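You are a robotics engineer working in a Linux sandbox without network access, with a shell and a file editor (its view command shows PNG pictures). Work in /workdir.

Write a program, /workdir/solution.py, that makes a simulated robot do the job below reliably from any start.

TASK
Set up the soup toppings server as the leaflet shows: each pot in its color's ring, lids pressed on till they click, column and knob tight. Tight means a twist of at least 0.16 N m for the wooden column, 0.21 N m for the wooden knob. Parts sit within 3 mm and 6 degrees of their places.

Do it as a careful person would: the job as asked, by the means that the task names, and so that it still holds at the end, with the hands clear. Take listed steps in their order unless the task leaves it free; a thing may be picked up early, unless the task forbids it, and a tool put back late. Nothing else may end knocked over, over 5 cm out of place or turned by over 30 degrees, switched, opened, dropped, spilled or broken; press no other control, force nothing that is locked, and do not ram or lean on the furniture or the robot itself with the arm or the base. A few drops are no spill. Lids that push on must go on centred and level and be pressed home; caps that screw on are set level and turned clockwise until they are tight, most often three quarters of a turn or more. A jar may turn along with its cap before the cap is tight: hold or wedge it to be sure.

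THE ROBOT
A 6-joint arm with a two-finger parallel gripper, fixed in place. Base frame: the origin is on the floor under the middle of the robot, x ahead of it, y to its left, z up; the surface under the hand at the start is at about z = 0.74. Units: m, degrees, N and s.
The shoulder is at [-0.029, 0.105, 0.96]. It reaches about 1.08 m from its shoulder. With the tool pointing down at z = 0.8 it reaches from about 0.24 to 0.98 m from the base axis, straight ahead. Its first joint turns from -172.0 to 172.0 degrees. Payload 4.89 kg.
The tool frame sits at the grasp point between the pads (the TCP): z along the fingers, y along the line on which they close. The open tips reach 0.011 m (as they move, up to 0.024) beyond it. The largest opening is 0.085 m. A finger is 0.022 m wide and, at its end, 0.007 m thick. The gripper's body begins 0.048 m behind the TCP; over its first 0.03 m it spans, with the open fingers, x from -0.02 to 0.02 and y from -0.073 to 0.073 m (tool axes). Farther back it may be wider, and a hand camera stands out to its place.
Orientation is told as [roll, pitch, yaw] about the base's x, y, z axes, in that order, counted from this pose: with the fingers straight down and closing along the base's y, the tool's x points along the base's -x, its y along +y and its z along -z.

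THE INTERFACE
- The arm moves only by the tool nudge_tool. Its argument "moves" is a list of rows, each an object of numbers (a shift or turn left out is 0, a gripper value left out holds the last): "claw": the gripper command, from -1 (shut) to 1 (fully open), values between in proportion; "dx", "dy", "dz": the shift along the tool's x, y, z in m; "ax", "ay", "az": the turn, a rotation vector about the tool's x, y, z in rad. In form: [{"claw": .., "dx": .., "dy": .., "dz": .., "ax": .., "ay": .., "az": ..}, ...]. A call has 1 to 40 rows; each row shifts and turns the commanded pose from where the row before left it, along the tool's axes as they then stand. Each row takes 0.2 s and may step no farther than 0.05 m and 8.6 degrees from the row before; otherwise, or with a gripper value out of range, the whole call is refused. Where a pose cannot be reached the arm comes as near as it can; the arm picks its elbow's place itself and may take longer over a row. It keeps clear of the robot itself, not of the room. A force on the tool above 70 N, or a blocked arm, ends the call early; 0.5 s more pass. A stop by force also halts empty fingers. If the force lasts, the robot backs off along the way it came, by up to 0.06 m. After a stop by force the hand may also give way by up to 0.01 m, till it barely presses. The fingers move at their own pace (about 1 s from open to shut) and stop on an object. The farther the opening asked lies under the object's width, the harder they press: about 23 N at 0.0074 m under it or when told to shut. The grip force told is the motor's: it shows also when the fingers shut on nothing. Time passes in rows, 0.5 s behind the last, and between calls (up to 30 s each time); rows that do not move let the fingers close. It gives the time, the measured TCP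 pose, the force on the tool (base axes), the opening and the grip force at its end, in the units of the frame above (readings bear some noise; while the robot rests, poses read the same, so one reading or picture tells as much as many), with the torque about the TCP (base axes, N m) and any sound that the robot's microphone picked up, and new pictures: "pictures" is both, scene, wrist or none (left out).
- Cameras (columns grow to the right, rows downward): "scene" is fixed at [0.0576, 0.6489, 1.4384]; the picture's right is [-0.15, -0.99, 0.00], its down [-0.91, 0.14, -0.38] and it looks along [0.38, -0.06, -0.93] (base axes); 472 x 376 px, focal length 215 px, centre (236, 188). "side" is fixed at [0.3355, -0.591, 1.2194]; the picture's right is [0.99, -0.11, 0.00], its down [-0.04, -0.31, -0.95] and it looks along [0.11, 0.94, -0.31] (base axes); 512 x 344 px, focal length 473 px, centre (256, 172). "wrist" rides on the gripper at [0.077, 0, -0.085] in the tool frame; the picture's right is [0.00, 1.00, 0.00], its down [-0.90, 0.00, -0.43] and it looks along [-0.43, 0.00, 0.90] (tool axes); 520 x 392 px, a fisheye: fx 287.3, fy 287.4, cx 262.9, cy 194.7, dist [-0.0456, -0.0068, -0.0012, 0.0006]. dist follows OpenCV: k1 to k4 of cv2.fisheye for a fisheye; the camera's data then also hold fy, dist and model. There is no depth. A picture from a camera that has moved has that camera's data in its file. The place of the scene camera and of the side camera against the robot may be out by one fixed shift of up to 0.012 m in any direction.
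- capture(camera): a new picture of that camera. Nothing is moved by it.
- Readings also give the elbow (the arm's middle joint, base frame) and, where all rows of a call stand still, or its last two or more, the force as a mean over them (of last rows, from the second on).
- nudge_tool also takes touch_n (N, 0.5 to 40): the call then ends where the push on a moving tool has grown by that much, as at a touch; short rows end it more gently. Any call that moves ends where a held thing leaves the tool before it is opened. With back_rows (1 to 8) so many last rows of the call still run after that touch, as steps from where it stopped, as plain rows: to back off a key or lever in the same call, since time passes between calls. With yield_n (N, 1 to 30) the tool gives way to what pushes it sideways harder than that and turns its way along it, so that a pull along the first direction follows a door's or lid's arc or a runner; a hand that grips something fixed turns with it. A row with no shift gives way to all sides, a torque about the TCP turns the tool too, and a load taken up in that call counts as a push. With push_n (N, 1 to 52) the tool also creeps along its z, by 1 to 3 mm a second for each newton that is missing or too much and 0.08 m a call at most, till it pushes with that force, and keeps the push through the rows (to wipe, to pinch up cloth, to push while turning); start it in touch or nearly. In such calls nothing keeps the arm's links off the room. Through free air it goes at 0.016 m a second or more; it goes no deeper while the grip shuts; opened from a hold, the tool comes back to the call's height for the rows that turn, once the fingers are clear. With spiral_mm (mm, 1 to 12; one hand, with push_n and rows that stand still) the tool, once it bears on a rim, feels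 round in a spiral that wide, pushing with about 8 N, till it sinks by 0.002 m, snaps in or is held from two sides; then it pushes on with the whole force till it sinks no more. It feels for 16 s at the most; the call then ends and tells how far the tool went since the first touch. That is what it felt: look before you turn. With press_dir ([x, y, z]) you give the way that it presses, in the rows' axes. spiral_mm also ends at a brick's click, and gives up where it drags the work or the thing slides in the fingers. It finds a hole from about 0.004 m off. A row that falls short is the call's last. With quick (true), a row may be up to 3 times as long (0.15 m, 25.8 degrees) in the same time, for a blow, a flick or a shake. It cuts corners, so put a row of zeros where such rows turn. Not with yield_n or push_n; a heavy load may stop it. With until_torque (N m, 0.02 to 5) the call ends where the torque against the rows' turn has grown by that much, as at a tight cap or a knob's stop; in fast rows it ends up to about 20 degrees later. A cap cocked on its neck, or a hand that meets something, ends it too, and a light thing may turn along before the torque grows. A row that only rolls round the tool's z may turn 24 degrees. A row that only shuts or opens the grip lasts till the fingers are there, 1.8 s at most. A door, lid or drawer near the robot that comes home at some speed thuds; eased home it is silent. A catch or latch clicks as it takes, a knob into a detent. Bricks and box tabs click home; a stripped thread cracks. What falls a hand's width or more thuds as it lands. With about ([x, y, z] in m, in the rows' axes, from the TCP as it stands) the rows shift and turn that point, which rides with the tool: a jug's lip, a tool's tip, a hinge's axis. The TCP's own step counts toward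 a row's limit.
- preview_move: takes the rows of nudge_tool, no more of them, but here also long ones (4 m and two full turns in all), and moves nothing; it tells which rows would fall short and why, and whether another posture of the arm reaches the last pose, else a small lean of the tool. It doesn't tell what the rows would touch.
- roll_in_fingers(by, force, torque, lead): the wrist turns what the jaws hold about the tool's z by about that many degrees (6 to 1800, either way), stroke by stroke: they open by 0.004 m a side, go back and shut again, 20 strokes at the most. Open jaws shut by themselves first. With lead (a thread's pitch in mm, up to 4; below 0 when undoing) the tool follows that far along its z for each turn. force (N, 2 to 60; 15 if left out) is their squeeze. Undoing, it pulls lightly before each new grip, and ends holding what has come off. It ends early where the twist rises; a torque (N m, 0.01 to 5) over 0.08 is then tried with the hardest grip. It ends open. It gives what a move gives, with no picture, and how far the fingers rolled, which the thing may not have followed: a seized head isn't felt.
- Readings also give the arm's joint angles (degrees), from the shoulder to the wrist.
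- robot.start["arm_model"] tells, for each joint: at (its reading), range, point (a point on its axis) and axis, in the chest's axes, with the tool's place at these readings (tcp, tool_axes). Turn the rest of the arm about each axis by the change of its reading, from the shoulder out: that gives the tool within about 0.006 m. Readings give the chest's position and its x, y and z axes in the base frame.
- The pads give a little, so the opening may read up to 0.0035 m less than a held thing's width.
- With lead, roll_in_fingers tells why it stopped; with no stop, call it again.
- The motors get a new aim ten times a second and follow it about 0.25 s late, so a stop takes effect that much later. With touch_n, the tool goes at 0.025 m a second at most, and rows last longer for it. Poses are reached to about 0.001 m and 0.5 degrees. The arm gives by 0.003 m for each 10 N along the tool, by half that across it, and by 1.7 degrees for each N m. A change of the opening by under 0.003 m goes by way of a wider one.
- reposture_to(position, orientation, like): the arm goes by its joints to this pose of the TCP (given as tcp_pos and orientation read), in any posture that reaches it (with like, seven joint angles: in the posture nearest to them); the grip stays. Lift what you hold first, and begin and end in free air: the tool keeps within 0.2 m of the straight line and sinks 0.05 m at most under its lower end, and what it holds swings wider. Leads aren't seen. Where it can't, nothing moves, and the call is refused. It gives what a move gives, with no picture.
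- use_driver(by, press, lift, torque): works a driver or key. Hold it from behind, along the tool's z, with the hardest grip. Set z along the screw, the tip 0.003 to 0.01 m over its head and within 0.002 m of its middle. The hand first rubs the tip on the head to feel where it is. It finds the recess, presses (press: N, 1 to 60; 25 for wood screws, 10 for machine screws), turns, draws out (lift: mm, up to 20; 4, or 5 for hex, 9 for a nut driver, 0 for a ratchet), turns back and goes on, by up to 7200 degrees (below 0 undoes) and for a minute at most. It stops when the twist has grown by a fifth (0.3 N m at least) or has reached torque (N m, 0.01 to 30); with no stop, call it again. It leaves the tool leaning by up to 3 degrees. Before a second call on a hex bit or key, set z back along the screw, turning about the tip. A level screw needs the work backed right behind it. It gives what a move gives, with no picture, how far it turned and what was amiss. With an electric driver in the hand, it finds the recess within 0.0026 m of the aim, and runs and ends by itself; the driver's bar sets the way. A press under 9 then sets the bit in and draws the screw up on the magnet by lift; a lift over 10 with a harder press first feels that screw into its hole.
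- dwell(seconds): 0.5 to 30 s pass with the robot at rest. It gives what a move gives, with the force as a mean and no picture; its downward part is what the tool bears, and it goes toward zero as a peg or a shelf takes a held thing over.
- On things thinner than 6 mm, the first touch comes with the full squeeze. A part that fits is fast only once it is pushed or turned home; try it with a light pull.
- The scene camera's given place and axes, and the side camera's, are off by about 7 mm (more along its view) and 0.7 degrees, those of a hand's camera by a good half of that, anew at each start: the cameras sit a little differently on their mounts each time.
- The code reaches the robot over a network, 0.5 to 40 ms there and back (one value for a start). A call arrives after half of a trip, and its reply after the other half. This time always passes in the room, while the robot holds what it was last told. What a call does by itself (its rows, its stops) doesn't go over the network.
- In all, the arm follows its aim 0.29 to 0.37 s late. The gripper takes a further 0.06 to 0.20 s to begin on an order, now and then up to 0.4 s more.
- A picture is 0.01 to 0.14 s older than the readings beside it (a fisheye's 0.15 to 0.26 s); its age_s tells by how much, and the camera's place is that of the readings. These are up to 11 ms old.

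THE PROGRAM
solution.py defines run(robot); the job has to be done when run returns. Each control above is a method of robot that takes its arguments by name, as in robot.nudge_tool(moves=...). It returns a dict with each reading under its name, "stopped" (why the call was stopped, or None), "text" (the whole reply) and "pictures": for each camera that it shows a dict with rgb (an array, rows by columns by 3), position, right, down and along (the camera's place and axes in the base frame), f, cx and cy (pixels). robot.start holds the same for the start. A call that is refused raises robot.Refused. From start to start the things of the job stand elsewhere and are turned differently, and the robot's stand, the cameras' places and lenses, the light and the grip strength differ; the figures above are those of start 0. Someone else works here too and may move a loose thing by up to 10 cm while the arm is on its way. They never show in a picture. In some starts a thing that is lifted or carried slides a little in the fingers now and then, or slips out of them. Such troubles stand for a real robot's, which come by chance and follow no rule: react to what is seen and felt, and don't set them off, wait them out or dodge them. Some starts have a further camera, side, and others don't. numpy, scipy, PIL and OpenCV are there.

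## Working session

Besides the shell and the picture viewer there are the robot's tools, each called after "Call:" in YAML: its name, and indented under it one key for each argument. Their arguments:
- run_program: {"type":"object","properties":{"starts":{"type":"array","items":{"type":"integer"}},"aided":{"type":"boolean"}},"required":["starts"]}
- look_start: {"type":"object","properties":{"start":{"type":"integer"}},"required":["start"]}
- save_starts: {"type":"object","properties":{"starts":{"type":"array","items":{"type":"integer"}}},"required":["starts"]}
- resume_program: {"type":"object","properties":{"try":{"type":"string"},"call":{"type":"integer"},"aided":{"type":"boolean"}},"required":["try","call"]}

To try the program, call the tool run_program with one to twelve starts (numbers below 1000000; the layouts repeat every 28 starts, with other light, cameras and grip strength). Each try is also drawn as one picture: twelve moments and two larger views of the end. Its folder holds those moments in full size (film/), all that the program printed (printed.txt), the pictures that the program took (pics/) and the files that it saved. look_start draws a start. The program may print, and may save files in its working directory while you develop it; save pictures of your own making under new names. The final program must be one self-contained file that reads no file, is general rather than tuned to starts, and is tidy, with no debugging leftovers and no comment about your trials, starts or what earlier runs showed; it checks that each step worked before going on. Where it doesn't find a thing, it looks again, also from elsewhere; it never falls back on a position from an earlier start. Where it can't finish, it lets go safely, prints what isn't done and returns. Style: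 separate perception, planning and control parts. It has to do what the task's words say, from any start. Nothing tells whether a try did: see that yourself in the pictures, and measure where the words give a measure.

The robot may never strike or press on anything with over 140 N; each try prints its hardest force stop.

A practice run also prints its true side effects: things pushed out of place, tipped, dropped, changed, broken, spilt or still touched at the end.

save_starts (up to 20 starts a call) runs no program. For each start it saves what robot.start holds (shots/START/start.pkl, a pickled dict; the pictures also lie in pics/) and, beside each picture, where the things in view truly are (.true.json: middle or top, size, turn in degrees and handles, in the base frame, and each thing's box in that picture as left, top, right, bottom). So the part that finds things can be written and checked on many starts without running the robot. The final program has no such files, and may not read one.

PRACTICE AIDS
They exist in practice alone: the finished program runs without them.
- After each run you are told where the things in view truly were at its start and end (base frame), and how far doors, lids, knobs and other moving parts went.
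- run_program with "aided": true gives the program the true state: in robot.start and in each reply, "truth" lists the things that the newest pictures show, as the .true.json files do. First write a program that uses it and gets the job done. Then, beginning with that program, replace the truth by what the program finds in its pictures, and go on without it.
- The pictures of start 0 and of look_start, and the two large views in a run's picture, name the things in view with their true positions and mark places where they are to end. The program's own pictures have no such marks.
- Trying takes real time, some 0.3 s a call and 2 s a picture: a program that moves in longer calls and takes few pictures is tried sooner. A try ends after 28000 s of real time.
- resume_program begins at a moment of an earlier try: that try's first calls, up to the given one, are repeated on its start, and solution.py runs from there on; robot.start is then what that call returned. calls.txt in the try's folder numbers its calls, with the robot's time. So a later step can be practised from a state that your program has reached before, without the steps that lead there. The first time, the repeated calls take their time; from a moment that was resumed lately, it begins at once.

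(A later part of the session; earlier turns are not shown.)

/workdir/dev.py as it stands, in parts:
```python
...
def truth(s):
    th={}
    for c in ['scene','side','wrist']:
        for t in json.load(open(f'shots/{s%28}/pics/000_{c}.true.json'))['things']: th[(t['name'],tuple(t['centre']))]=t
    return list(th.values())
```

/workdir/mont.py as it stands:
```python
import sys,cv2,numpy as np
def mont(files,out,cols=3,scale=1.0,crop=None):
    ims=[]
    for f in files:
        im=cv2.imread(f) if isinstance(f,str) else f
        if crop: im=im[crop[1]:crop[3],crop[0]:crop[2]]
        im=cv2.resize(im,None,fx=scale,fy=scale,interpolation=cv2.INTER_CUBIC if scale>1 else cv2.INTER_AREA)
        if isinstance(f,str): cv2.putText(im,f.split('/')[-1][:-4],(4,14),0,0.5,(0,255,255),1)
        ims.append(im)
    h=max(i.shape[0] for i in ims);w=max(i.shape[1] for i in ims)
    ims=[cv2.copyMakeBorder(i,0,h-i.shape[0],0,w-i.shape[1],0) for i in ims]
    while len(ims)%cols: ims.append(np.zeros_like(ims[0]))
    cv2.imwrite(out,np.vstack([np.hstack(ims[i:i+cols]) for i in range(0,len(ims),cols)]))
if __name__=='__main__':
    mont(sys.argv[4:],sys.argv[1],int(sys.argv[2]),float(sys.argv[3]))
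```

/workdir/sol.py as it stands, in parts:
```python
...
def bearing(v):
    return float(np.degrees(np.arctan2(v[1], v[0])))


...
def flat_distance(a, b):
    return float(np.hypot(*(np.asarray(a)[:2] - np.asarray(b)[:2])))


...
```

```bash
cd /workdir; cat src/a_head.py src/b_geometry.py src/c_parts.py src/d_camera.py
```

```text
"""Assembles the soup toppings server in the leaflet's order.

Parts of this file:
  geometry     poses and the shapes of the parts
  perception   finding and measuring the parts in the pictures
  planning     grasps, view points and clearances
  control      arm and gripper moves
  task         the assembly steps, each with its checks

Lengths are in metres, angles in degrees, poses are 4 x 4 matrices in the base frame.
"""
import functools
import itertools

import cv2
import numpy as np
from scipy import ndimage
from scipy.spatial.transform import Rotation


# ======================================================================================
# Geometry
# ======================================================================================

UP = np.array([0.0, 0.0, 1.0])


def unit(v):
    v = np.asarray(v, float)
    return v / np.maximum(np.linalg.norm(v, axis=-1, keepdims=True), 1e-12)


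def wrap(angle, period=360.0):
    return (angle + period / 2) % period - period / 2


def heading(angle):
    return np.array([np.cos(np.radians(angle)), np.sin(np.radians(angle)), 0.0])


def bearing(v):
    return float(np.degrees(np.arctan2(v[1], v[0])))


def angle_between(a, b):
    return float(np.degrees(np.arccos(np.clip(unit(a) @ unit(b), -1, 1))))


def frame(position=(0, 0, 0), axes=None):
    pose = np.eye(4)
    pose[:3, 3] = position
    if axes is not None:
        pose[:3, :3] = axes
    return pose


def shift(x=0.0, y=0.0, z=0.0):
    return frame((x, y, z))


def turn(axis, angle):
    return frame(axes=Rotation.from_euler(axis, angle, degrees=True).as_matrix())


def swing(a, b):
    """The smallest rotation matrix that takes direction a to direction b."""
    return Rotation.from_rotvec(unit(np.cross(a, b)) * np.radians(angle_between(a, b))).as_matrix()


def inverse(pose):
    return frame(-pose[:3, :3].T @ pose[:3, 3], pose[:3, :3].T)


def apply(pose, points):
    return np.asarray(points, float) @ pose[:3, :3].T + pose[:3, 3]


def place_of(pose):
    return pose[:3, 3].copy()


def tilt_of(pose):
    return angle_between(pose[:3, 2], UP)


def yaw_of(pose):
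    return bearing(pose[:3, 0])


def moved(pose, offset):
    """The pose shifted along the base's axes."""
    return frame(pose[:3, 3] + offset, pose[:3, :3])


def flat_distance(a, b):
    return float(np.hypot(*(np.asarray(a)[:2] - np.asarray(b)[:2])))


class Shape:
    """A solid of revolution, given by its outline (radius, height) in millimetres.

    rims are the outline's corners that show as circles; sides are the outline's
    segments that show as silhouettes. Both default to all of them.
    """

    CELL = 0.00025

    def __init__(self, outline, rims=None, sides=None):
        self.outline = np.array(outline, float) / 1000
        count = len(outline)
        self.rims = [i for i in range(count) if outline[i][0] > 0] if rims is None else rims
        rising = [i for i in range(count - 1) if outline[i + 1][1] > outline[i][1] and outline[i][0] > 0]
        self.sides = rising if sides is None else sides
        self.radius, self.height = self.outline.max(axis=0)
        self.foot = self.outline[:, 1].min()
        cells = (self.outline - (0, self.foot)) / self.CELL
        self.section = np.zeros(np.ceil(cells.max(axis=0))[::-1].astype(int) + 2, np.uint8)
        cv2.fillPoly(self.section, [np.round(cells * 16).astype(np.int32)], 1, shift=4)

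    def contains(self, points):
        r = np.round(np.hypot(points[..., 0], points[..., 1]) / self.CELL).astype(int)
        h = np.round((points[..., 2] - self.foot) / self.CELL).astype(int)
        rows, cols = self.section.shape
        return (h >= 0) & (self.section[np.clip(h, 0, rows - 1), np.minimum(r, cols - 1)] > 0)

    def hides(self, points, eye):
        """Which points the solid hides from the eye (all in the solid's own frame)."""
        rays = unit(eye - points)
        middle = np.array([0, 0, (self.height + self.foot) / 2])
        reach = np.hypot(self.radius, self.height - middle[2])
        along = np.sum((middle - points) * rays, axis=1)
        half = np.sqrt(np.maximum(reach ** 2 - np.sum((middle - points) ** 2, axis=1) + along ** 2, 0))
        near = (half > 0) & (along + half > 0)
        start = np.maximum(along - half, 0)[near, None]
        steps = start + ((along + half)[near, None] - start) * np.linspace(0, 1, 48) ** 1.4
        hidden = np.zeros(len(points), bool)
        hidden[near] = self.contains(points[near, None] + steps[..., None] * rays[near, None]).any(axis=1)
        return hidden

    def edges(self, eye, spacing):
        """Points on the edges as seen from the eye, with their tangents and outward directions."""
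        found = []
        for i in self.rims:
            r, h = self.outline[i]
            a = np.linspace(0, 2 * np.pi, max(12, int(2 * np.pi * r / spacing)), endpoint=False)
            radial = np.c_[np.cos(a), np.sin(a), 0 * a]
            before = unit(self.outline[i] - self.outline[i - 1])
            after = unit(self.outline[(i + 1) % len(self.outline)] - self.outline[i])
            out_h, out_r = unit(before + after) * (-1, 1)
            found.append((r * radial + h * UP, np.cross(UP, radial), out_r * radial + abs(out_h) * UP))
        for i in self.sides:
            (r0, h0), (r1, h1) = self.outline[i], self.outline[i + 1]
            slope = (r1 - r0) / (h1 - h0)
            cosine = (r0 + slope * (eye[2] - h0)) / max(np.hypot(eye[0], eye[1]), 1e-9)
            count = int(np.hypot(r1 - r0, h1 - h0) / spacing)
            if abs(cosine) > 0.95 or count < 1:
                continue
            h = h0 + (h1 - h0) * (np.arange(count)[:, None] + 0.5) / count
            for sign in (-1, 1):
                radial = heading(bearing(eye) + sign * np.degrees(np.arccos(cosine)))
                ones = np.ones((count, 1))
                found.append(((r0 + slope * (h - h0)) * radial + h * UP,
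                              ones * unit(slope * radial + UP), ones * unit(radial - slope * UP)))
        return [np.concatenate(column) for column in zip(*found)]


def tube(inner, outer, height, **options):
    return Shape([(inner, 0), (outer, 0), (outer, height), (inner, height)], **options)


def body_of(shape):
    """A body is a list of shapes, each with its pose in the body."""
    return [(shape, np.eye(4))]


# The server's frame lies in the middle of its top, with x toward the yellow ring.
# In the leaflet the pots' labels face its -y, and the spoons' bowls spread along its x.
TABLE_GUESS = 0.74
BOARD = 0.008
SLAB_HEIGHT = 0.022
SLAB = Shape([(0, -22), (113, -22), (113, -1), (112.2, 0), (0, 0)], rims=[3], sides=[])
RING = tube(26, 29.3, 10)
SOCKET = tube(6.2, 8.5, 28, rims=[2, 3])
RING_PLACES = [shift(*0.0732 * heading(60 * i)) for i in range(6)]
SOCKET_PLACES = [shift(*0.0982 * heading(90 + 120 * i)) for i in range(3)]
SERVER = body_of(SLAB) + [(RING, p) for p in RING_PLACES] + [(SOCKET, p) for p in SOCKET_PLACES]
HUES = {"yellow": 42, "green": 112, "red": 359, "blue": 216, "orange": 22, "purple": 288}

# Each part's frame lies in the middle of its foot.
POT = Shape([(0, 0), (25, 0), (25, 47.5), (22.5, 47.5), (22.5, 42), (0, 42)], rims=[1, 2, 3])
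LID = Shape([(26, 0), (29.3, 0), (29.3, 10), (28.6, 11.3), (17.7, 11.3), (17.7, 9.5), (26, 9.5)], rims=[1, 3, 4])
DISH = Shape([(3.3, 0), (34, 0), (50, 22), (46, 22), (30, 4), (3.3, 4)], rims=[2, 3, 4, 5], sides=[])
COLUMN = Shape([(0, 0), (12, 0), (12, 105), (2.5, 105), (2.5, 121), (0, 121)], rims=[1, 2, 4])
KNOB = Shape([(0, 0), (9, 0), (9, 20), (14, 27), (14, 41), (9, 46), (0, 46)], rims=[1, 3, 4, 5])


def fingertip_reach(opening):
    """How far the fingertips stand beyond the TCP; they advance as the linkage closes."""
    return float(np.interp(opening, [0, 0.024, 0.049, 0.058, 0.07, 0.085],
                           [0.0243, 0.0240, 0.0212, 0.0193, 0.0162, 0.0108]))


def gripper_boxes(opening):
    """Boxes (low corner, high corner) in the tool frame that cover the gripper."""
    half, tip = opening / 2, fingertip_reach(opening)
    boxes = [((-0.038, -0.05, -0.14), (0.038, 0.05, -0.078)), ((-0.021, -0.075, -0.09), (0.021, 0.075, -0.05))]
    for y0, y1, x, z0, z1 in ((half + 0.0005, half + 0.009, 0.012, tip - 0.04, tip + 0.001),
                              (half + 0.002, half + 0.016, 0.012, tip - 0.04, tip - 0.012),
                              (half / 2, half + 0.036, 0.021, -0.06, tip - 0.038)):
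        boxes += [((-x, y0, z0), (x, y1, z1)), ((-x, -y1, z0), (x, -y0, z1))]
    return np.array(boxes)


# ======================================================================================
# Perception: cameras and edge fitting
# ======================================================================================

class View:
    """One picture with its camera. For the hand camera, mount corrects the camera's given pose."""

    def __init__(self, picture, tool=None, opening=None, mount=None):
        self.rgb = np.asarray(picture["rgb"])
        self.image = cv2.GaussianBlur(self.rgb.astype(np.float32), (0, 0), 0.6)
        axes = np.array([picture["right"], picture["down"], picture["along"]], float).T
        self.given = frame(picture["position"], Rotation.from_matrix(axes).as_matrix())
        self.mount = np.eye(4) if mount is None else mount
        self.focal = np.array([picture["f"], picture.get("fy", picture["f"])], float)
        self.centre = np.array([picture["cx"], picture["cy"]], float)
        self.dist = picture["dist"] if picture.get("model") == "fisheye" else None
        self.tool, self.opening = tool, opening

    def free(self):
        """The pixels that show the room, not the gripper or the lens's rim."""
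        rows, cols = self.rgb.shape[:2]
        pixels = np.mgrid[:rows:4, :cols:4][::-1].transpose(1, 2, 0) + 1.5
        free = self.in_picture(pixels, 2) & ~self.behind_gripper(self.eye + self.rays(pixels))
        free = cv2.erode(free.astype(np.float32), np.ones((3, 3)))
        return cv2.resize(free, (cols, rows), interpolation=cv2.INTER_NEAREST)

    @property
    def pose(self):
        return self.given @ self.mount

    @property
    def eye(self):
        return place_of(self.pose)

    def _bend(self, theta):
        square = theta * theta
        k = self.dist
        return 1 + square * (k[0] + square * (k[1] + square * (k[2] + square * k[3])))

    def project(self, points):
        q = apply(inverse(self.pose), points)
        if self.dist is None:
            scale = 1 / np.maximum(q[..., 2], 1e-3)
        else:
            r = np.maximum(np.hypot(q[..., 0], q[..., 1]), 1e-9)
            theta = np.minimum(np.arctan2(r, q[..., 2]), 1.6)
            scale = theta * self._bend(theta) / r
        return self.centre + self.focal * q[..., :2] * scale[..., None]

    def rays(self, pixels):
        xy = (np.asarray(pixels, float) - self.centre) / self.focal
        if self.dist is None:
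            depth = np.ones(xy.shape[:-1])
        else:
            bent = np.maximum(np.linalg.norm(xy, axis=-1), 1e-9)
            theta = bent
            for _ in range(8):
                theta = bent / self._bend(theta)
            depth = bent / np.tan(theta)
        return unit(np.concatenate([xy, depth[..., None]], axis=-1)) @ self.pose[:3, :3].T

    def on_level(self, pixels, z):
        """Where the pixels' rays meet the level plane at height z."""
        rays = self.rays(pixels)
        return self.eye + rays * ((z - self.eye[2]) / np.minimum(rays[..., 2:], -1e-3))

    def in_picture(self, pixels, margin=4):
        rows, cols = self.rgb.shape[:2]
        inside = ((pixels >= margin) & (pixels <= (cols - 1 - margin, rows - 1 - margin))).all(axis=-1)
        if self.dist is not None:
            inside &= np.linalg.norm(pixels - self.centre, axis=-1) < 0.98 * self.focal[0] - margin
        return inside

    def behind_gripper(self, points):
        """Which points the gripper hides."""
        hidden = np.zeros(points.shape[:-1], bool)
        if self.tool is None:
            return hidden
        to_tool = inverse(self.tool)
        eye = apply(to_tool, self.eye)
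        spans = apply(to_tool, points) - eye
        spans = np.where(np.abs(spans) < 1e-9, 1e-9, spans)
        for low, high in gripper_boxes(self.opening):
            a, b = (low - eye) / spans, (high - eye) / spans
            enter, leave = np.minimum(a, b).max(axis=-1), np.maximum(a, b).min(axis=-1)
            hidden |= (enter < leave) & (enter < 1) & (leave > 0)
        return hidden

    def shows(self, points, margin=4):
        return self.in_picture(self.project(points), margin) & ~self.behind_gripper(points)

    def sample(self, pixels, image=None):
        """The picture's values at any array of pixel positions."""
        image = self.image if image is None else image
        flat = pixels.reshape(-1, 2).astype(np.float32)
        grid = np.zeros((len(flat) // 1024 + 1, 1024, 2), np.float32)
        grid.reshape(-1, 2)[:len(flat)] = flat
        values = cv2.remap(image, grid, None, cv2.INTER_LINEAR, borderMode=cv2.BORDER_REPLICATE)
        return values.reshape((-1,) + image.shape[2:])[:len(flat)].reshape(pixels.shape[:-1] + image.shape[2:])


def visible_edges(body, pose, view, others=(), spacing=0.002):
    """The edge points of a body (shapes with their poses in it) that the view shows, with tangents."""
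    solids = [(shape, pose @ local) for shape, local in body]
    points, tangents, outward = [], [], []
    for shape, where in solids:
        if shape.rims or shape.sides:
            p, t, n = shape.edges(apply(inverse(where), view.eye), spacing)
            points.append(apply(where, p))
            tangents.append(t @ where[:3, :3].T)
            outward.append(n @ where[:3, :3].T)
    points, tangents, outward = map(np.concatenate, (points, tangents, outward))
    keep = view.shows(points)
    lifted = points + 0.0005 * outward
    for shape, where in solids + list(others):
        back = inverse(where)
        keep[keep] = ~shape.hides(apply(back, lifted[keep]), apply(back, view.eye))
    return points[keep], tangents[keep]


class EdgeProbe:
    """The colour edges that cross the normals of a body's projected outline in one view."""

    STEP = 0.5

    def __init__(self, view, points, tangents, reach, contrast):
        self.view, self.points = view, points
        pixels = view.project(points)
        along = unit(view.project(points + 1e-4 * tangents) - pixels)
        normals = along[:, ::-1] * (1, -1)
        # Pixels that an edge moves along its normal for each metre that its point moves.
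        self.gain = np.stack([np.sum((view.project(points + 1e-4 * axis) - pixels) * normals, axis=1)
                              for axis in np.eye(3)], axis=1) / 1e-4
        self.steps = np.arange(-reach, reach + self.STEP / 2, self.STEP)
        wide = np.arange(-reach - 1, reach + 1 + self.STEP / 2, self.STEP)
        line = pixels[:, None] + wide[None, :, None] * normals[:, None]
        left, middle, right = (view.sample(line + side * along[:, None]) for side in (-1.2, 0, 1.2))
        mean = (left + middle + right) / 3
        light = np.sqrt(np.clip(mean[:, 1:-1].mean(axis=2), 30, None) / 120)
        across = np.linalg.norm(mean[:, 2:] - mean[:, :-2], axis=2) / light
        askew = np.linalg.norm(right - left, axis=2)[:, 1:-1] / 2.4 / light
        a, b, c = across[:, :-2], across[:, 1:-1], across[:, 2:]
        peak = (b >= a) & (b > c)
        self.offsets = self.steps + self.STEP * np.where(peak, (a - c) / np.minimum(a - 2 * b + c, -1e-6) / 2, 0)
        clear = np.maximum(b - 1.5 * askew[:, 1:-1], 0)
        self.strength = np.where(peak, clear ** 2 / (clear ** 2 + contrast ** 2), 0)
        self.strength *= np.sqrt(b / np.maximum(b.max(axis=1, keepdims=True), 1e-6)) * 0.5 + 0.5

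    def pull(self, offsets, blur):
        """Toward which offset each point is drawn from its present one, and how firmly."""
        weights = self.strength * np.exp(-0.5 * ((self.offsets - offsets[:, None]) / blur) ** 2)
        total = weights.sum(axis=1)
        return (weights * self.offsets).sum(axis=1) / (total + 1e-9), total / (total + 0.25)

    def support(self, offsets, blur):
        """The mean edge strength for each row of candidate offsets."""
        kernel = np.exp(-0.5 * ((self.offsets[:, None] - self.steps[None, :, None]) / blur) ** 2)
        table = (kernel * self.strength[:, None]).max(axis=2)
        index = np.round((offsets - self.steps[0]) / self.STEP).astype(int)
        inside = (index >= 0) & (index < len(self.steps))
        return (table[np.arange(len(table)), np.clip(index, 0, len(self.steps) - 1)] * inside).sum(axis=-1)


def nudged(pose, change):
    """The pose shifted by change[:3] and turned about its origin by the rotation vector change[3:]."""
    return frame(place_of(pose) + change[:3], Rotation.from_rotvec(change[3:]).as_matrix() @ pose[:3, :3])


def edge_probes(body, pose, views, reach, others=(), contrast=10.0, spacing=0.002):
    probes = []
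    for view in views:
        points, tangents = visible_edges(body, pose, view, others, spacing)
        if len(points) > 3:
            probes.append(EdgeProbe(view, points, tangents, reach, contrast))
    return probes


def edge_score(body, pose, views, **options):
    """The share of the body's outline that lies on edges of the pictures."""
    probes = edge_probes(body, pose, views, 3, **options)
    total = sum(len(p.points) for p in probes)
    return sum(p.support(np.zeros(len(p.points)), 0.9) for p in probes) / max(total, 30)


def fit_edges(body, pose, views, spread, blurs=(2.5, 1.5, 1.0, 0.7), mount_spread=None, prior=None, **options):
    """Moves the body onto the pictures' edges; returns its pose.

    spread is how far the pose may be from the prior: x, y, z in metres, then the turns about them
    in degrees. With mount_spread (metres, degrees) the views' camera mount is fitted too.
    """
    sigma = np.r_[spread[:3], np.radians(spread[3:])]
    if mount_spread is not None:
        sigma = np.r_[sigma, [mount_spread[0]] * 3, [np.radians(mount_spread[1])] * 3]
    stiffness = 1 / np.maximum(sigma, 1e-7) ** 2
    prior = pose if prior is None else prior
    for blur in blurs:
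        probes = edge_probes(body, pose, views, np.ceil(2.5 * blur + 1), **options)
        if not probes:
            break
        jacobians = []
        for p in probes:
            columns = [p.gain, np.cross(p.points - place_of(pose), p.gain)]
            if mount_spread is not None:
                axes = p.view.given[:3, :3]
                columns += [-p.gain @ axes, -np.cross(p.points - p.view.eye, p.gain) @ axes]
            jacobians.append(np.hstack(columns))
        away = np.r_[place_of(pose) - place_of(prior), Rotation.from_matrix(pose[:3, :3] @ prior[:3, :3].T).as_rotvec()]
        if mount_spread is not None:
            mount = views[0].mount
            away = np.r_[away, place_of(mount), Rotation.from_matrix(mount[:3, :3]).as_rotvec()]
        change = np.zeros(len(sigma))
        for _ in range(10):
            normal, right = np.diag(stiffness), -stiffness * away
            for p, jacobian in zip(probes, jacobians):
                target, weight = p.pull(jacobian @ change, blur)
                weighted = jacobian.T * weight / (2.0 + blur ** 2)
                normal, right = normal + weighted @ jacobian, right + weighted @ target
            change = np.linalg.solve(normal, right)
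        pose = nudged(pose, change[:6])
        if mount_spread is not None:
            mount = nudged(views[0].mount, change[6:])
            for view in views:
                view.mount = mount
    return pose


def slide_search(body, pose, views, span, step=0.001, axes=np.eye(3)[:2], blur=1.2, **options):
    """The body's pose after the best shift along the given axes, each by up to span."""
    nearest = min(np.linalg.norm(view.eye - place_of(pose)) / view.focal[0] for view in views)
    probes = edge_probes(body, pose, views, np.ceil(1.5 * span / nearest + 2), **options)
    ticks = np.arange(-span, span + step / 2, step)
    shifts = np.array(list(itertools.product(ticks, repeat=len(axes)))) @ axes
    if not probes:
        return pose
    score = sum(p.support(shifts @ p.gain.T, blur) for p in probes)
    return moved(pose, shifts[np.argmax(score)])
```

```bash
cd /workdir; cat src/e_find.py src/g_kinematics.py src/i_control.py dev.py
```

```text
# ======================================================================================
# Perception: finding things
# ======================================================================================

def ramp(values, low, high):
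    return np.clip((values - low) / (high - low), 0, 1)


def to_hsv(rgb):
    """Hue in degrees, saturation and value from 0 to 1."""
    flat = np.asarray(rgb, np.float32).reshape(-1, 1, 3) / 255
    return np.moveaxis(cv2.cvtColor(flat, cv2.COLOR_RGB2HSV).reshape(np.shape(rgb)), -1, 0)


def paleness(rgb):
    _, saturation, value = to_hsv(rgb)
    return ramp(saturation, 0.36, 0.22) * ramp(value, 0.15, 0.3)


def tint(rgb, colour):
    """How much each pixel has the colour's hue."""
    hue, saturation, _ = to_hsv(rgb)
    width = {"yellow": 10, "orange": 9, "red": 12}.get(colour, 30)
    return np.exp(-0.5 * (wrap(hue - HUES[colour]) / width) ** 2) * ramp(saturation, 0.12, 0.4)


class Plan:
    """A square grid on the table, onto which pictures are laid as if seen from above."""

    def __init__(self, centre, half, cell):
        self.cell = cell
        ticks = np.arange(-half, half + cell / 2, cell)
        self.xy = np.stack(np.meshgrid(centre[0] + ticks, centre[1] + ticks), axis=-1)

    def points(self, z):
        return np.dstack([self.xy, np.full(self.xy.shape[:2], z)])

    def lay(self, view, image, z):
        """The image's values on the level z, and where the view shows that level."""
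        pixels = view.project(self.points(z)).astype(np.float32)
        return (cv2.remap(image, pixels, None, cv2.INTER_LINEAR),
                cv2.remap(view.free, pixels, None, cv2.INTER_NEAREST))

    def blend(self, views, images, z):
        """The mean of several views' images on the level z, and how many of them show each cell."""
        total = count = 0
        for view, image in zip(views, images):
            values, seen = self.lay(view, image, z)
            total, count = total + values * seen, count + seen
        return total / np.maximum(count, 1), count

    def band_mean(self, values, seen, inner, outer):
        """The mean of the seen values between two radii round each cell, and the share that was seen."""
        size = int(outer / self.cell) + 1
        radius = np.hypot(*np.mgrid[-size:size + 1, -size:size + 1]) * self.cell
        kernel = ((radius >= inner) & (radius <= outer)).astype(np.float32)
        kernel /= kernel.sum()
        seen = (seen > 0).astype(np.float32)
        share = cv2.filter2D(seen, -1, kernel, borderType=cv2.BORDER_CONSTANT)
        total = cv2.filter2D(values.astype(np.float32) * seen, -1, kernel, borderType=cv2.BORDER_CONSTANT)
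        return total / np.maximum(share, 1e-3), share

    def peaks(self, score, apart, least, count):
        """The places (x, y) of the highest scores, best first."""
        score, found = score.copy(), []
        while len(found) < count and score.max() > least:
            xy = self.xy.reshape(-1, 2)[np.argmax(score)]
            found.append(xy)
            score[np.linalg.norm(self.xy - xy, axis=-1) < apart] = -np.inf
        return found


def circle(radius, height=0.0, count=24):
    return np.array([radius * heading(360 * i / count) + height * UP for i in range(count)])


def ring_tints(pose, view):
    """For each ring (rows), how much of it has each colour (columns)."""
    points = apply(pose, np.array([apply(p, circle(0.0277, 0.008)) for p in RING_PLACES]))
    rgb, seen = view.sample(view.project(points)), view.shows(points)
    return np.stack([(tint(rgb, colour) * seen).mean(axis=1) for colour in HUES], axis=1)


def find_server(view, table):
    """The server's rough pose from one picture, with a score; None where it does not show."""
    plan = Plan(view.on_level(view.centre, table), 0.8, 0.004)
    pale, seen = plan.lay(view, paleness(view.image), table + SLAB_HEIGHT)
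    inside, share = plan.band_mean(pale, seen, 0.0, 0.11)
    around, _ = plan.band_mean(pale, seen, 0.122, 0.145)
    best = None
    for xy in plan.peaks((inside - around) * (share > 0.7), 0.08, 0.25, 4):
        pose = shift(*xy, table + SLAB_HEIGHT)
        for step, yaws in ((0.0, range(0, 360, 6)), (0.006, (-6, 0, 6)), (0.003, (-3, 0, 3)), (0.0015, (-1, 0, 1))):
            shifts = set(itertools.product((-step, 0, step), (-step, 0, step), (0,)))
            pose = max((moved(pose, s) @ turn("z", yaw) for s in sorted(shifts) for yaw in yaws),
                       key=lambda p: np.trace(ring_tints(p, view)))
        score = float(np.sort(np.diag(ring_tints(pose, view)))[:4].mean())
        if best is None or score > best[1]:
            best = pose, score
    return best


# ======================================================================================
# Planning: reach and clearance
# ======================================================================================

POINTING_DOWN = frame(axes=np.diag([-1.0, 1.0, -1.0]))


def tool_pose(position, yaw, pitch=0.0, roll=0.0):
    """A tool pose that points down, then leans about its own y (pitch) and x (roll).

    With pitch 0 the hand camera stands behind the TCP and looks along the yaw.
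    """
    return frame(position) @ turn("z", yaw) @ POINTING_DOWN @ turn("y", pitch) @ turn("x", roll)


class Kinematics:
    """The arm's build, taken from the robot's own model."""

    def __init__(self, start):
        model = start["arm_model"]
        chest = frame(start["chest position"], np.array(start["chest axes"]).T)
        points, axes = apply(chest, model["point"]), np.array(model["axis"]) @ chest[:3, :3].T
        tcp = apply(chest, model["tcp"])
        across = axes[1]
        in_plane = lambda v: np.linalg.norm(v - (v @ across) * across)
        self.origin = np.r_[points[0, :2], points[1, 2]]
        self.upper, self.lower = in_plane(points[3] - points[1]), in_plane(points[4] - points[3])
        self.offset = (points[5] - self.origin) @ across
        self.side = (points[5] - points[4]) @ across
        self.link = abs((points[6] - points[5]) @ axes[5])
        self.hand = (tcp - points[5]) @ axes[6]
        self.roll_limit = min(np.abs(model["range"][6]))

    def posture(self, pose):
        """(how far the arm is from stretched out or folded, the last joint's angle, the wrist's points)."""
        z = pose[:3, 2]
        centre = place_of(pose) - self.hand * z
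        span = centre - self.origin
        radius = max(np.hypot(span[0], span[1]), self.offset + 1e-3)
        pan = bearing(span) - np.degrees(np.arcsin(self.offset / radius))
        across = heading(pan + 90)
        link = unit(np.cross(z, across))
        wrist = centre - self.link * link
        distance = np.linalg.norm(wrist - self.offset * across - self.origin)
        spare = min(self.upper + self.lower - distance, distance - 0.2)
        roll = np.degrees(np.arctan2(pose[:3, 1] @ link, -pose[:3, 0] @ link))
        return spare, float(roll), np.array([centre, wrist, wrist - self.side * across])

    def reaches(self, pose, spare=0.008, roll_margin=5.0):
        room, roll, _ = self.posture(pose)
        return room >= spare and abs(roll) <= self.roll_limit - roll_margin

    def between(self, a, b, share):
        """The pose part of the way from a to b, with the wrist rolling the way that its joint allows."""
        position = place_of(a) + share * (place_of(b) - place_of(a))
        z = unit(a[:3, 2] + share * (b[:3, 2] - a[:3, 2]))
        pose = frame(position, swing(a[:3, 2], z) @ a[:3, :3])
        roll_a, roll_b = self.posture(a)[1], self.posture(b)[1]
        return pose @ turn("z", roll_a + share * (roll_b - roll_a) - self.posture(pose)[1])


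# ======================================================================================
# Control
# ======================================================================================

FULL_OPENING = 0.085


class Arm:
    """Moves the tool by absolute poses, and keeps the newest readings."""

    MAX_ROWS = 40

    def __init__(self, robot):
        self.robot = robot
        self.kinematics = Kinematics(robot.start)
        self.reading = robot.start
        self.aim = self.pose
        self.mount = np.eye(4)

    @property
    def pose(self):
        axes = Rotation.from_euler("xyz", self.reading["orientation"], degrees=True).as_matrix()
        return frame(self.reading["tcp_pos"], axes) @ POINTING_DOWN

    @property
    def opening(self):
        return self.reading["gripper_width"]

    @property
    def force(self):
        return np.array(self.reading.get("mean force", self.reading["force"]), float)

    def call(self, name, **arguments):
        self.reading = getattr(self.robot, name)(**arguments)
        return self.reading

    def rows_to(self, target, step=0.045, twist=7.5):
        """The rows that lead from the present aim to the target."""
        kin = self.kinematics
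        roll = abs(kin.posture(target)[1] - kin.posture(self.aim)[1])
        count = int(np.ceil(max(np.linalg.norm(place_of(target) - place_of(self.aim)) / step, roll / twist,
                                angle_between(target[:3, 2], self.aim[:3, 2]) / twist, 1)))
        while True:
            poses = [self.aim] + [kin.between(self.aim, target, (i + 1) / count) for i in range(count)]
            steps = [inverse(a) @ b for a, b in zip(poses, poses[1:])]
            turns = [Rotation.from_matrix(s[:3, :3]).as_rotvec() for s in steps]
            if np.degrees(np.linalg.norm(turns, axis=1).max()) <= twist + 0.5:
                return [dict(zip(("dx", "dy", "dz", "ax", "ay", "az"), map(float, np.r_[place_of(s), t])))
                        for s, t in zip(steps, turns)]
            count += 1

    def move(self, *targets, step=0.045, twist=7.5, opening=None, rest=0, pictures="none", **options):
        """Goes through the targets; returns why it was stopped, or None."""
        rows = []
        for target in targets:
            rows += self.rows_to(target, step, twist)
            self.aim = target
        rows += [{} for _ in range(rest)]
        if opening is not None:
            rows[0]["claw"] = self.claw(opening)
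        while rows:
            batch, rows = rows[:self.MAX_ROWS], rows[self.MAX_ROWS:]
            self.call("nudge_tool", moves=batch, pictures="none" if rows else pictures, **options)
            if self.reading["stopped"]:
                self.aim = self.pose
                return self.reading["stopped"]
        return None

    @staticmethod
    def claw(opening):
        return float(np.clip(2 * opening / FULL_OPENING - 1, -1, 1))

    def set_opening(self, opening, pictures="none"):
        self.call("nudge_tool", moves=[{"claw": self.claw(opening)}], pictures=pictures)
        return self.opening

    def view(self):
        """The hand camera's picture of the present moment."""
        if "wrist" in (self.reading.get("pictures") or {}):
            picture = self.reading["pictures"]["wrist"]
        else:
            picture = self.robot.capture(camera="wrist")["pictures"]["wrist"]
        return View(picture, self.pose, self.opening, self.mount)

from sol import *
import pickle, json, glob
from mont import mont
R0=np.diag([-1.,1,-1])
def toolpose(r): return frame(r['tcp_pos'],Rotation.from_euler('xyz',r['orientation'],degrees=True).as_matrix()@R0)
def mkview(r,mount=None): return View(r['pictures']['wrist'],toolpose(r),r['gripper_width'],mount)
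def overlay(view,items,scale=3,size=None,others=(),centre=None):
    im=cv2.resize(view.rgb[:,:,::-1],None,fx=scale,fy=scale,interpolation=cv2.INTER_CUBIC)
    allp=[]
    for body,pose in items:
        p,_=visible_edges(body,pose,view,others,0.002)
        uv=(view.project(p)+0.5)*scale-0.5; allp.append(uv)
        for u in uv: cv2.circle(im,(int(u[0]*16),int(u[1]*16)),10,(255,255,0),-1,cv2.LINE_AA,4)
    if size:
        allp=np.concatenate(allp)
        c=(allp.min(0)+allp.max(0))/2 if len(allp) else (view.project(place_of(items[0][1]))*scale)
        if centre is not None: c=view.project(np.array(centre,float))*scale
        M=np.float32([[1,0,int(size/2-c[0])],[0,1,int(size/2-c[1])]])
        im=cv2.warpAffine(im,M,(size,size))
    return im
def fit_dims(make,x0,views,sig,blurs=(2,1.5,1,0.7,0.7),**kw):
    """make(x)->(body,pose). dims through numeric derivative of unfiltered edge points"""
    x=np.array(x0,float);sig=np.array(sig,float)
    for blur in blurs:
        N=np.diag(1/sig**2);data=[]
        body,pose=make(x)
        for v in views:
            p,t=visible_edges(body,pose,v,(),0.0015)
            if len(p)<4: continue
            pr=EdgeProbe(v,p,t,np.ceil(2.5*blur+1),kw.get('contrast',10))
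            def allpts(b,po):
                return np.concatenate([apply(po@l,s.edges(apply(inverse(po@l),v.eye),0.0015)[0]) for s,l in b if s.rims or s.sides])
            from scipy.spatial import cKDTree
            J=[]
            for i in range(len(x)):
                y=x.copy();y[i]+=1e-3;q=allpts(*make(y));_,j=cKDTree(q).query(p)
                J.append(np.clip(np.sum((q[j]-p)*pr.gain,1)/1e-3,-10,10))
            data.append((pr,np.array(J).T))
        ch=np.zeros(len(x))
        for _ in range(15):
            A=N.copy();b=-(x-x0)/sig**2
            for pr,J in data:
                t,w=pr.pull(J@ch,blur);A+=(J.T*w)@J/2;b+=(J.T*w)@t/2
            ch=np.linalg.solve(A,b)
        x=x+ch
    return x,np.sqrt(np.diag(np.linalg.inv(A)))
def truth(s):
    th={}
    for c in ['scene','side','wrist']:
        for t in json.load(open(f'shots/{s%28}/pics/000_{c}.true.json'))['things']: th[(t['name'],tuple(t['centre']))]=t
    return list(th.values())
```

View /workdir/start0/pics/000_scene.png

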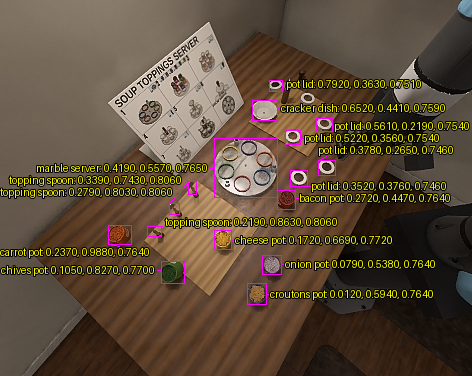

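View /workdir/start0/pics/000_wrist.png

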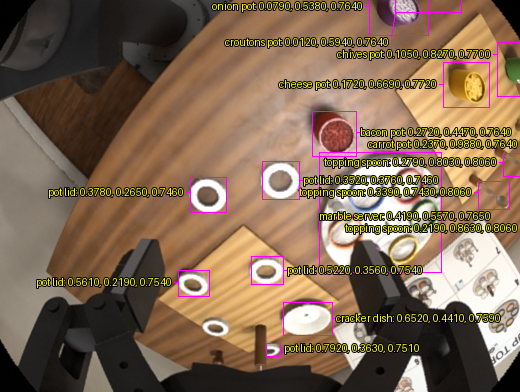

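```bash
cd /workdir; ls runs runs/005_start0 v | head -100; cat e2.py | head -70; python3 - <<E
import json
d=json.load(open('shots/0/pics/000_scene.true.json'))
print(d.keys())
for t in d['things']: print(t)
E
```

```text
runs:
003_start1
004_start0
005_start0
006_start0
007_start0
008_start0
009_start0
010_start0

runs/005_start0:
calls.txt
film
film.png
log.pkl
pics
printed.txt
solution.py

v:
a.png
b.png
c.png
s0_scene.png
s0_side.png
s0_wrist.png
scenes0.png
scenes1.png
scenes2.png
def experiment(r):
    a=Arm(r)
    S=shift(.41916,.55686,.762)@turn('z',40.9)
    T=lambda x,y,z,yaw=45,p=0,ro=0: tool_pose([x,y,z],yaw,p,ro)
    def settle(t):
        for i in range(5):
            e=place_of(t)-place_of(a.pose)
            if np.hypot(e[0],e[1])<.0005: break
            a.move(moved(a.aim,e*[1,1,0]))
    print('column')
    c=(.6998,.3469)
    a.move(T(*c,.95),opening=.05)
    a.move(T(*c,.85),rest=2,pictures='wrist');settle(a.aim)
    a.set_opening(0,'wrist');z0=a.pose[2,3]-.748
    a.move(moved(a.aim,.004*UP),step=.002,rest=2)
    a.move(moved(a.aim,.05*UP),rest=3,pictures='wrist')
    a.move(T(*c,.95),T(.41916,.55686,.95),T(.41916,.55686,.762+z0+.018),rest=2,pictures='wrist');settle(a.aim)
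    a.move(moved(a.aim,-.02*UP),touch_n=3,step=.002,pictures='wrist');print('foot',a.pose[2,3]-z0)
    a.call('nudge_tool',moves=[{}]*3,push_n=8,spiral_mm=3,pictures='wrist');print('foot',a.pose[2,3]-z0)
    for i in range(3):
        a.call('roll_in_fingers',by=720,force=20,torque=.25,lead=1.0);print('foot',a.pose[2,3]-z0);a.view()
        if 'rolled' not in a.reading['text']: break
dict_keys(['time_s', 'things'])
{'name': 'marble server', 'centre': [0.419, 0.557, 0.765], 'size': [0.226, 0.226, 0.05], 'yaw': 41.0, 'tilt': 0, 'foot_top_z': [0.74, 0.79], 'box': [214, 138, 277, 197]}
{'name': 'cheese pot', 'centre': [0.172, 0.669, 0.772], 'size': [0.05, 0.05, 0.048], 'yaw': 142.0, 'tilt': 0, 'foot_top_z': [0.748, 0.796], 'box': [214, 230, 231, 249]}
{'name': 'chives pot', 'centre': [0.105, 0.827, 0.77], 'size': [0.05, 0.05, 0.048], 'yaw': 116.0, 'tilt': 18, 'foot_top_z': [0.738, 0.803], 'box': [161, 261, 184, 283]}
{'name': 'bacon pot', 'centre': [0.272, 0.447, 0.764], 'size': [0.05, 0.05, 0.048], 'yaw': 160.0, 'tilt': 0, 'foot_top_z': [0.74, 0.788], 'box': [277, 190, 295, 209]}
{'name': 'croutons pot', 'centre': [0.012, 0.594, 0.764], 'size': [0.05, 0.05, 0.048], 'yaw': 95.0, 'tilt': 0, 'foot_top_z': [0.74, 0.788], 'box': [247, 283, 266, 304]}
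{'name': 'carrot pot', 'centre': [0.237, 0.988, 0.764], 'size': [0.05, 0.05, 0.048], 'yaw': 36.0, 'tilt': 0, 'foot_top_z': [0.74, 0.788], 'box': [108, 225, 131, 244]}
{'name': 'onion pot', 'centre': [0.079, 0.538, 0.764], 'size': [0.05, 0.05, 0.048], 'yaw': -89.0, 'tilt': 0, 'foot_top_z': [0.74, 0.788], 'box': [262, 255, 281, 274]}
{'name': 'topping spoon', 'centre': [0.219, 0.863, 0.806], 'size': [0.023, 0.009, 0.115], 'yaw': -45.0, 'tilt': 0, 'foot_top_z': [0.748, 0.863], 'box': [147, 226, 161, 236]}
{'name': 'topping spoon', 'centre': [0.279, 0.803, 0.806], 'size': [0.023, 0.009, 0.115], 'yaw': -45.0, 'tilt': 0, 'foot_top_z': [0.748, 0.863], 'box': [169, 203, 179, 214]}
{'name': 'topping spoon', 'centre': [0.339, 0.743, 0.806], 'size': [0.023, 0.009, 0.115], 'yaw': -45.0, 'tilt': 0, 'foot_top_z': [0.748, 0.863], 'box': [188, 181, 196, 194]}
{'name': 'cracker dish', 'centre': [0.652, 0.441, 0.759], 'size': [0.099, 0.097, 0.022], 'yaw': 150.0, 'tilt': 0, 'foot_top_z': [0.748, 0.77], 'box': [252, 100, 277, 120]}
{'name': 'pot lid', 'centre': [0.378, 0.265, 0.746], 'size': [0.059, 0.059, 0.012], 'yaw': 154.0, 'tilt': 0, 'foot_top_z': [0.74, 0.751], 'box': [318, 160, 335, 175]}
{'name': 'pot lid', 'centre': [0.352, 0.376, 0.746], 'size': [0.059, 0.059, 0.012], 'yaw': -63.0, 'tilt': 0, 'foot_top_z': [0.74, 0.751], 'box': [290, 170, 307, 186]}
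{'name': 'pot lid', 'centre': [0.561, 0.219, 0.754], 'size': [0.059, 0.059, 0.012], 'yaw': -119.0, 'tilt': 0, 'foot_top_z': [0.748, 0.759], 'box': [316, 118, 332, 131]}
{'name': 'pot lid', 'centre': [0.522, 0.356, 0.754], 'size': [0.059, 0.059, 0.012], 'yaw': 50.0, 'tilt': 0, 'foot_top_z': [0.748, 0.759], 'box': [285, 130, 300, 144]}
{'name': 'pot lid', 'centre': [0.792, 0.363, 0.751], 'size': [0.059, 0.059, 0.012], 'yaw': 43.0, 'tilt': 10, 'foot_top_z': [0.74, 0.762], 'box': [269, 80, 282, 91]}
```

```bash
cd /workdir; cat mont.py; python3 - <<E
from dev import *
ims=[]
for s in range(0,12):
    st=pickle.load(open(f'shots/{s}/start.pkl','rb'))
    ims.append(st['pictures']['wrist']['rgb'][:,:,::-1])
rows=[np.hstack(ims[i:i+4]) for i in range(0,12,4)]
cv2.imwrite('v/a.png',np.vstack(rows))
for s in range(28):
    st=pickle.load(open(f'shots/{s}/start.pkl','rb'))
    sv=[t for t in truth(s) if 'server' in t['name']][0]
    print(s,st['tcp_pos'],st['orientation'],sv['centre'],sv['yaw'],round(bearing(np.array(sv['centre'])-[.06,0,0])),round(flat_distance(sv['centre'],[.06,0]),2),list(st['pictures']))
E
```

```text
import sys,cv2,numpy as np
def mont(files,out,cols=3,scale=1.0,crop=None):
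    ims=[]
    for f in files:
        im=cv2.imread(f) if isinstance(f,str) else f
        if crop: im=im[crop[1]:crop[3],crop[0]:crop[2]]
        im=cv2.resize(im,None,fx=scale,fy=scale,interpolation=cv2.INTER_CUBIC if scale>1 else cv2.INTER_AREA)
        if isinstance(f,str): cv2.putText(im,f.split('/')[-1][:-4],(4,14),0,0.5,(0,255,255),1)
        ims.append(im)
    h=max(i.shape[0] for i in ims);w=max(i.shape[1] for i in ims)
    ims=[cv2.copyMakeBorder(i,0,h-i.shape[0],0,w-i.shape[1],0) for i in ims]
    while len(ims)%cols: ims.append(np.zeros_like(ims[0]))
    cv2.imwrite(out,np.vstack([np.hstack(ims[i:i+cols]) for i in range(0,len(ims),cols)]))
if __name__=='__main__':
    mont(sys.argv[4:],sys.argv[1],int(sys.argv[2]),float(sys.argv[3]))
0 [0.2624, 0.347, 1.0566] [0.0, 0.1, 0.0] [0.419, 0.557, 0.765] 41.0 57 0.66 ['scene', 'wrist', 'side']
1 [0.5323, 0.1755, 1.0781] [0.0, 0.0, 0.0] [0.514, 0.511, 0.765] 132.0 48 0.68 ['scene', 'wrist', 'side']
2 [0.5322, 0.1757, 1.0297] [0.0, 0.0, 0.0] [0.509, 0.487, 0.765] -144.0 47 0.66 ['scene', 'wrist', 'side']
3 [0.5278, 0.1292, 1.078] [0.0, 0.0, 0.0] [0.396, 0.366, 0.765] -144.0 47 0.5 ['scene', 'wrist', 'side']
4 [0.5227, 0.2011, 1.0087] [0.1, 0.0, 0.0] [0.46, 0.441, 0.765] 146.0 48 0.6 ['scene', 'wrist', 'side']
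5 [0.5514, 0.0994, 1.0534] [0.0, 0.0, 0.0] [0.507, 0.477, 0.765] 128.0 47 0.65 ['scene', 'wrist', 'side']
6 [0.3884, 0.3448, 0.9912] [0.0, 0.0, 0.0] [0.466, 0.591, 0.765] -129.0 56 0.72 ['scene', 'wrist', 'side']
7 [0.3147, 0.3708, 1.0211] [0.0, 0.0, 0.1] [0.412, 0.505, 0.765] -43.0 55 0.62 ['scene', 'wrist', 'side']
8 [0.5524, 0.1279, 1.0199] [0.0, 0.0, 0.0] [0.464, 0.424, 0.765] -31.0 46 0.59 ['scene', 'wrist', 'side']
9 [0.3912, 0.4909, 0.9889] [0.0, 0.0, 0.1] [0.427, 0.593, 0.765] -45.0 58 0.7 ['scene', 'wrist', 'side']
10 [0.4983, 0.2567, 0.9925] [0.0, 0.0, 0.0] [0.417, 0.419, 0.765] 52.0 50 0.55 ['scene', 'wrist', 'side']
11 [0.5255, 0.1949, 0.9932] [0.0, 0.0, 0.0] [0.519, 0.505, 0.765] -46.0 48 0.68 ['scene', 'wrist', 'side']
12 [0.2235, 0.6, 1.013] [0.0, 0.0, 0.0] [0.356, 0.531, 0.765] -50.0 61 0.61 ['scene', 'wrist', 'side']
13 [0.5328, 0.0834, 1.0478] [0.0, 0.0, 0.0] [0.437, 0.407, 0.765] -151.0 47 0.55 ['scene', 'wrist', 'side']
14 [0.3976, 0.246, 1.0485] [0.0, 0.0, 0.0] [0.453, 0.505, 0.765] -47.0 52 0.64 ['scene', 'wrist', 'side']
15 [0.6201, -0.0469, 1.087] [0.0, 0.0, 0.0] [0.481, 0.469, 0.765] -46.0 48 0.63 ['scene', 'wrist', 'side']
16 [0.3045, 0.4397, 1.0851] [0.0, 0.0, 0.0] [0.562, 0.467, 0.765] -48.0 43 0.69 ['scene', 'wrist', 'side']
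17 [0.3971, 0.4378, 1.0557] [0.0, 0.0, 0.0] [0.377, 0.543, 0.765] -45.0 60 0.63 ['scene', 'wrist', 'side']
18 [0.188, 0.5403, 1.0906] [0.0, 0.0, 0.0] [0.41, 0.547, 0.765] -43.0 57 0.65 ['scene', 'wrist', 'side']
19 [0.5321, 0.2566, 1.0396] [0.0, 0.0, 0.0] [0.61, 0.13, 0.765] -90.0 13 0.57 ['scene', 'wrist', 'side']
20 [0.5473, 0.0636, 1.0636] [0.0, 0.0, 0.0] [0.455, 0.363, 0.765] 53.0 43 0.54 ['scene', 'wrist', 'side']
21 [0.3824, 0.2168, 1.0663] [0.0, -0.1, 0.0] [0.582, 0.516, 0.765] -43.0 45 0.73 ['scene', 'wrist', 'side']
22 [0.2438, 0.4509, 1.0838] [0.0, 0.0, 0.0] [0.367, 0.508, 0.765] -42.0 59 0.59 ['scene', 'wrist', 'side']
23 [0.448, 0.4397, 0.998] [0.0, 0.0, 0.0] [0.331, 0.454, 0.765] 37.0 59 0.53 ['scene', 'wrist', 'side']
24 [0.4406, 0.2699, 0.9962] [0.0, 0.0, 0.0] [0.516, 0.417, 0.765] -45.0 42 0.62 ['scene', 'wrist', 'side']
25 [0.095, 0.4628, 1.0481] [0.0, 0.0, 0.0] [0.46, 0.427, 0.765] -48.0 47 0.59 ['scene', 'wrist', 'side']
26 [0.1649, 0.6049, 1.0559] [0.0, 0.0, 0.0] [0.544, 0.543, 0.765] 132.0 48 0.73 ['scene', 'wrist', 'side']
27 [0.6245, -0.0795, 1.0362] [0.0, 0.0, 0.0] [0.491, 0.443, 0.765] -50.0 46 0.62 ['scene', 'wrist', 'side']
```

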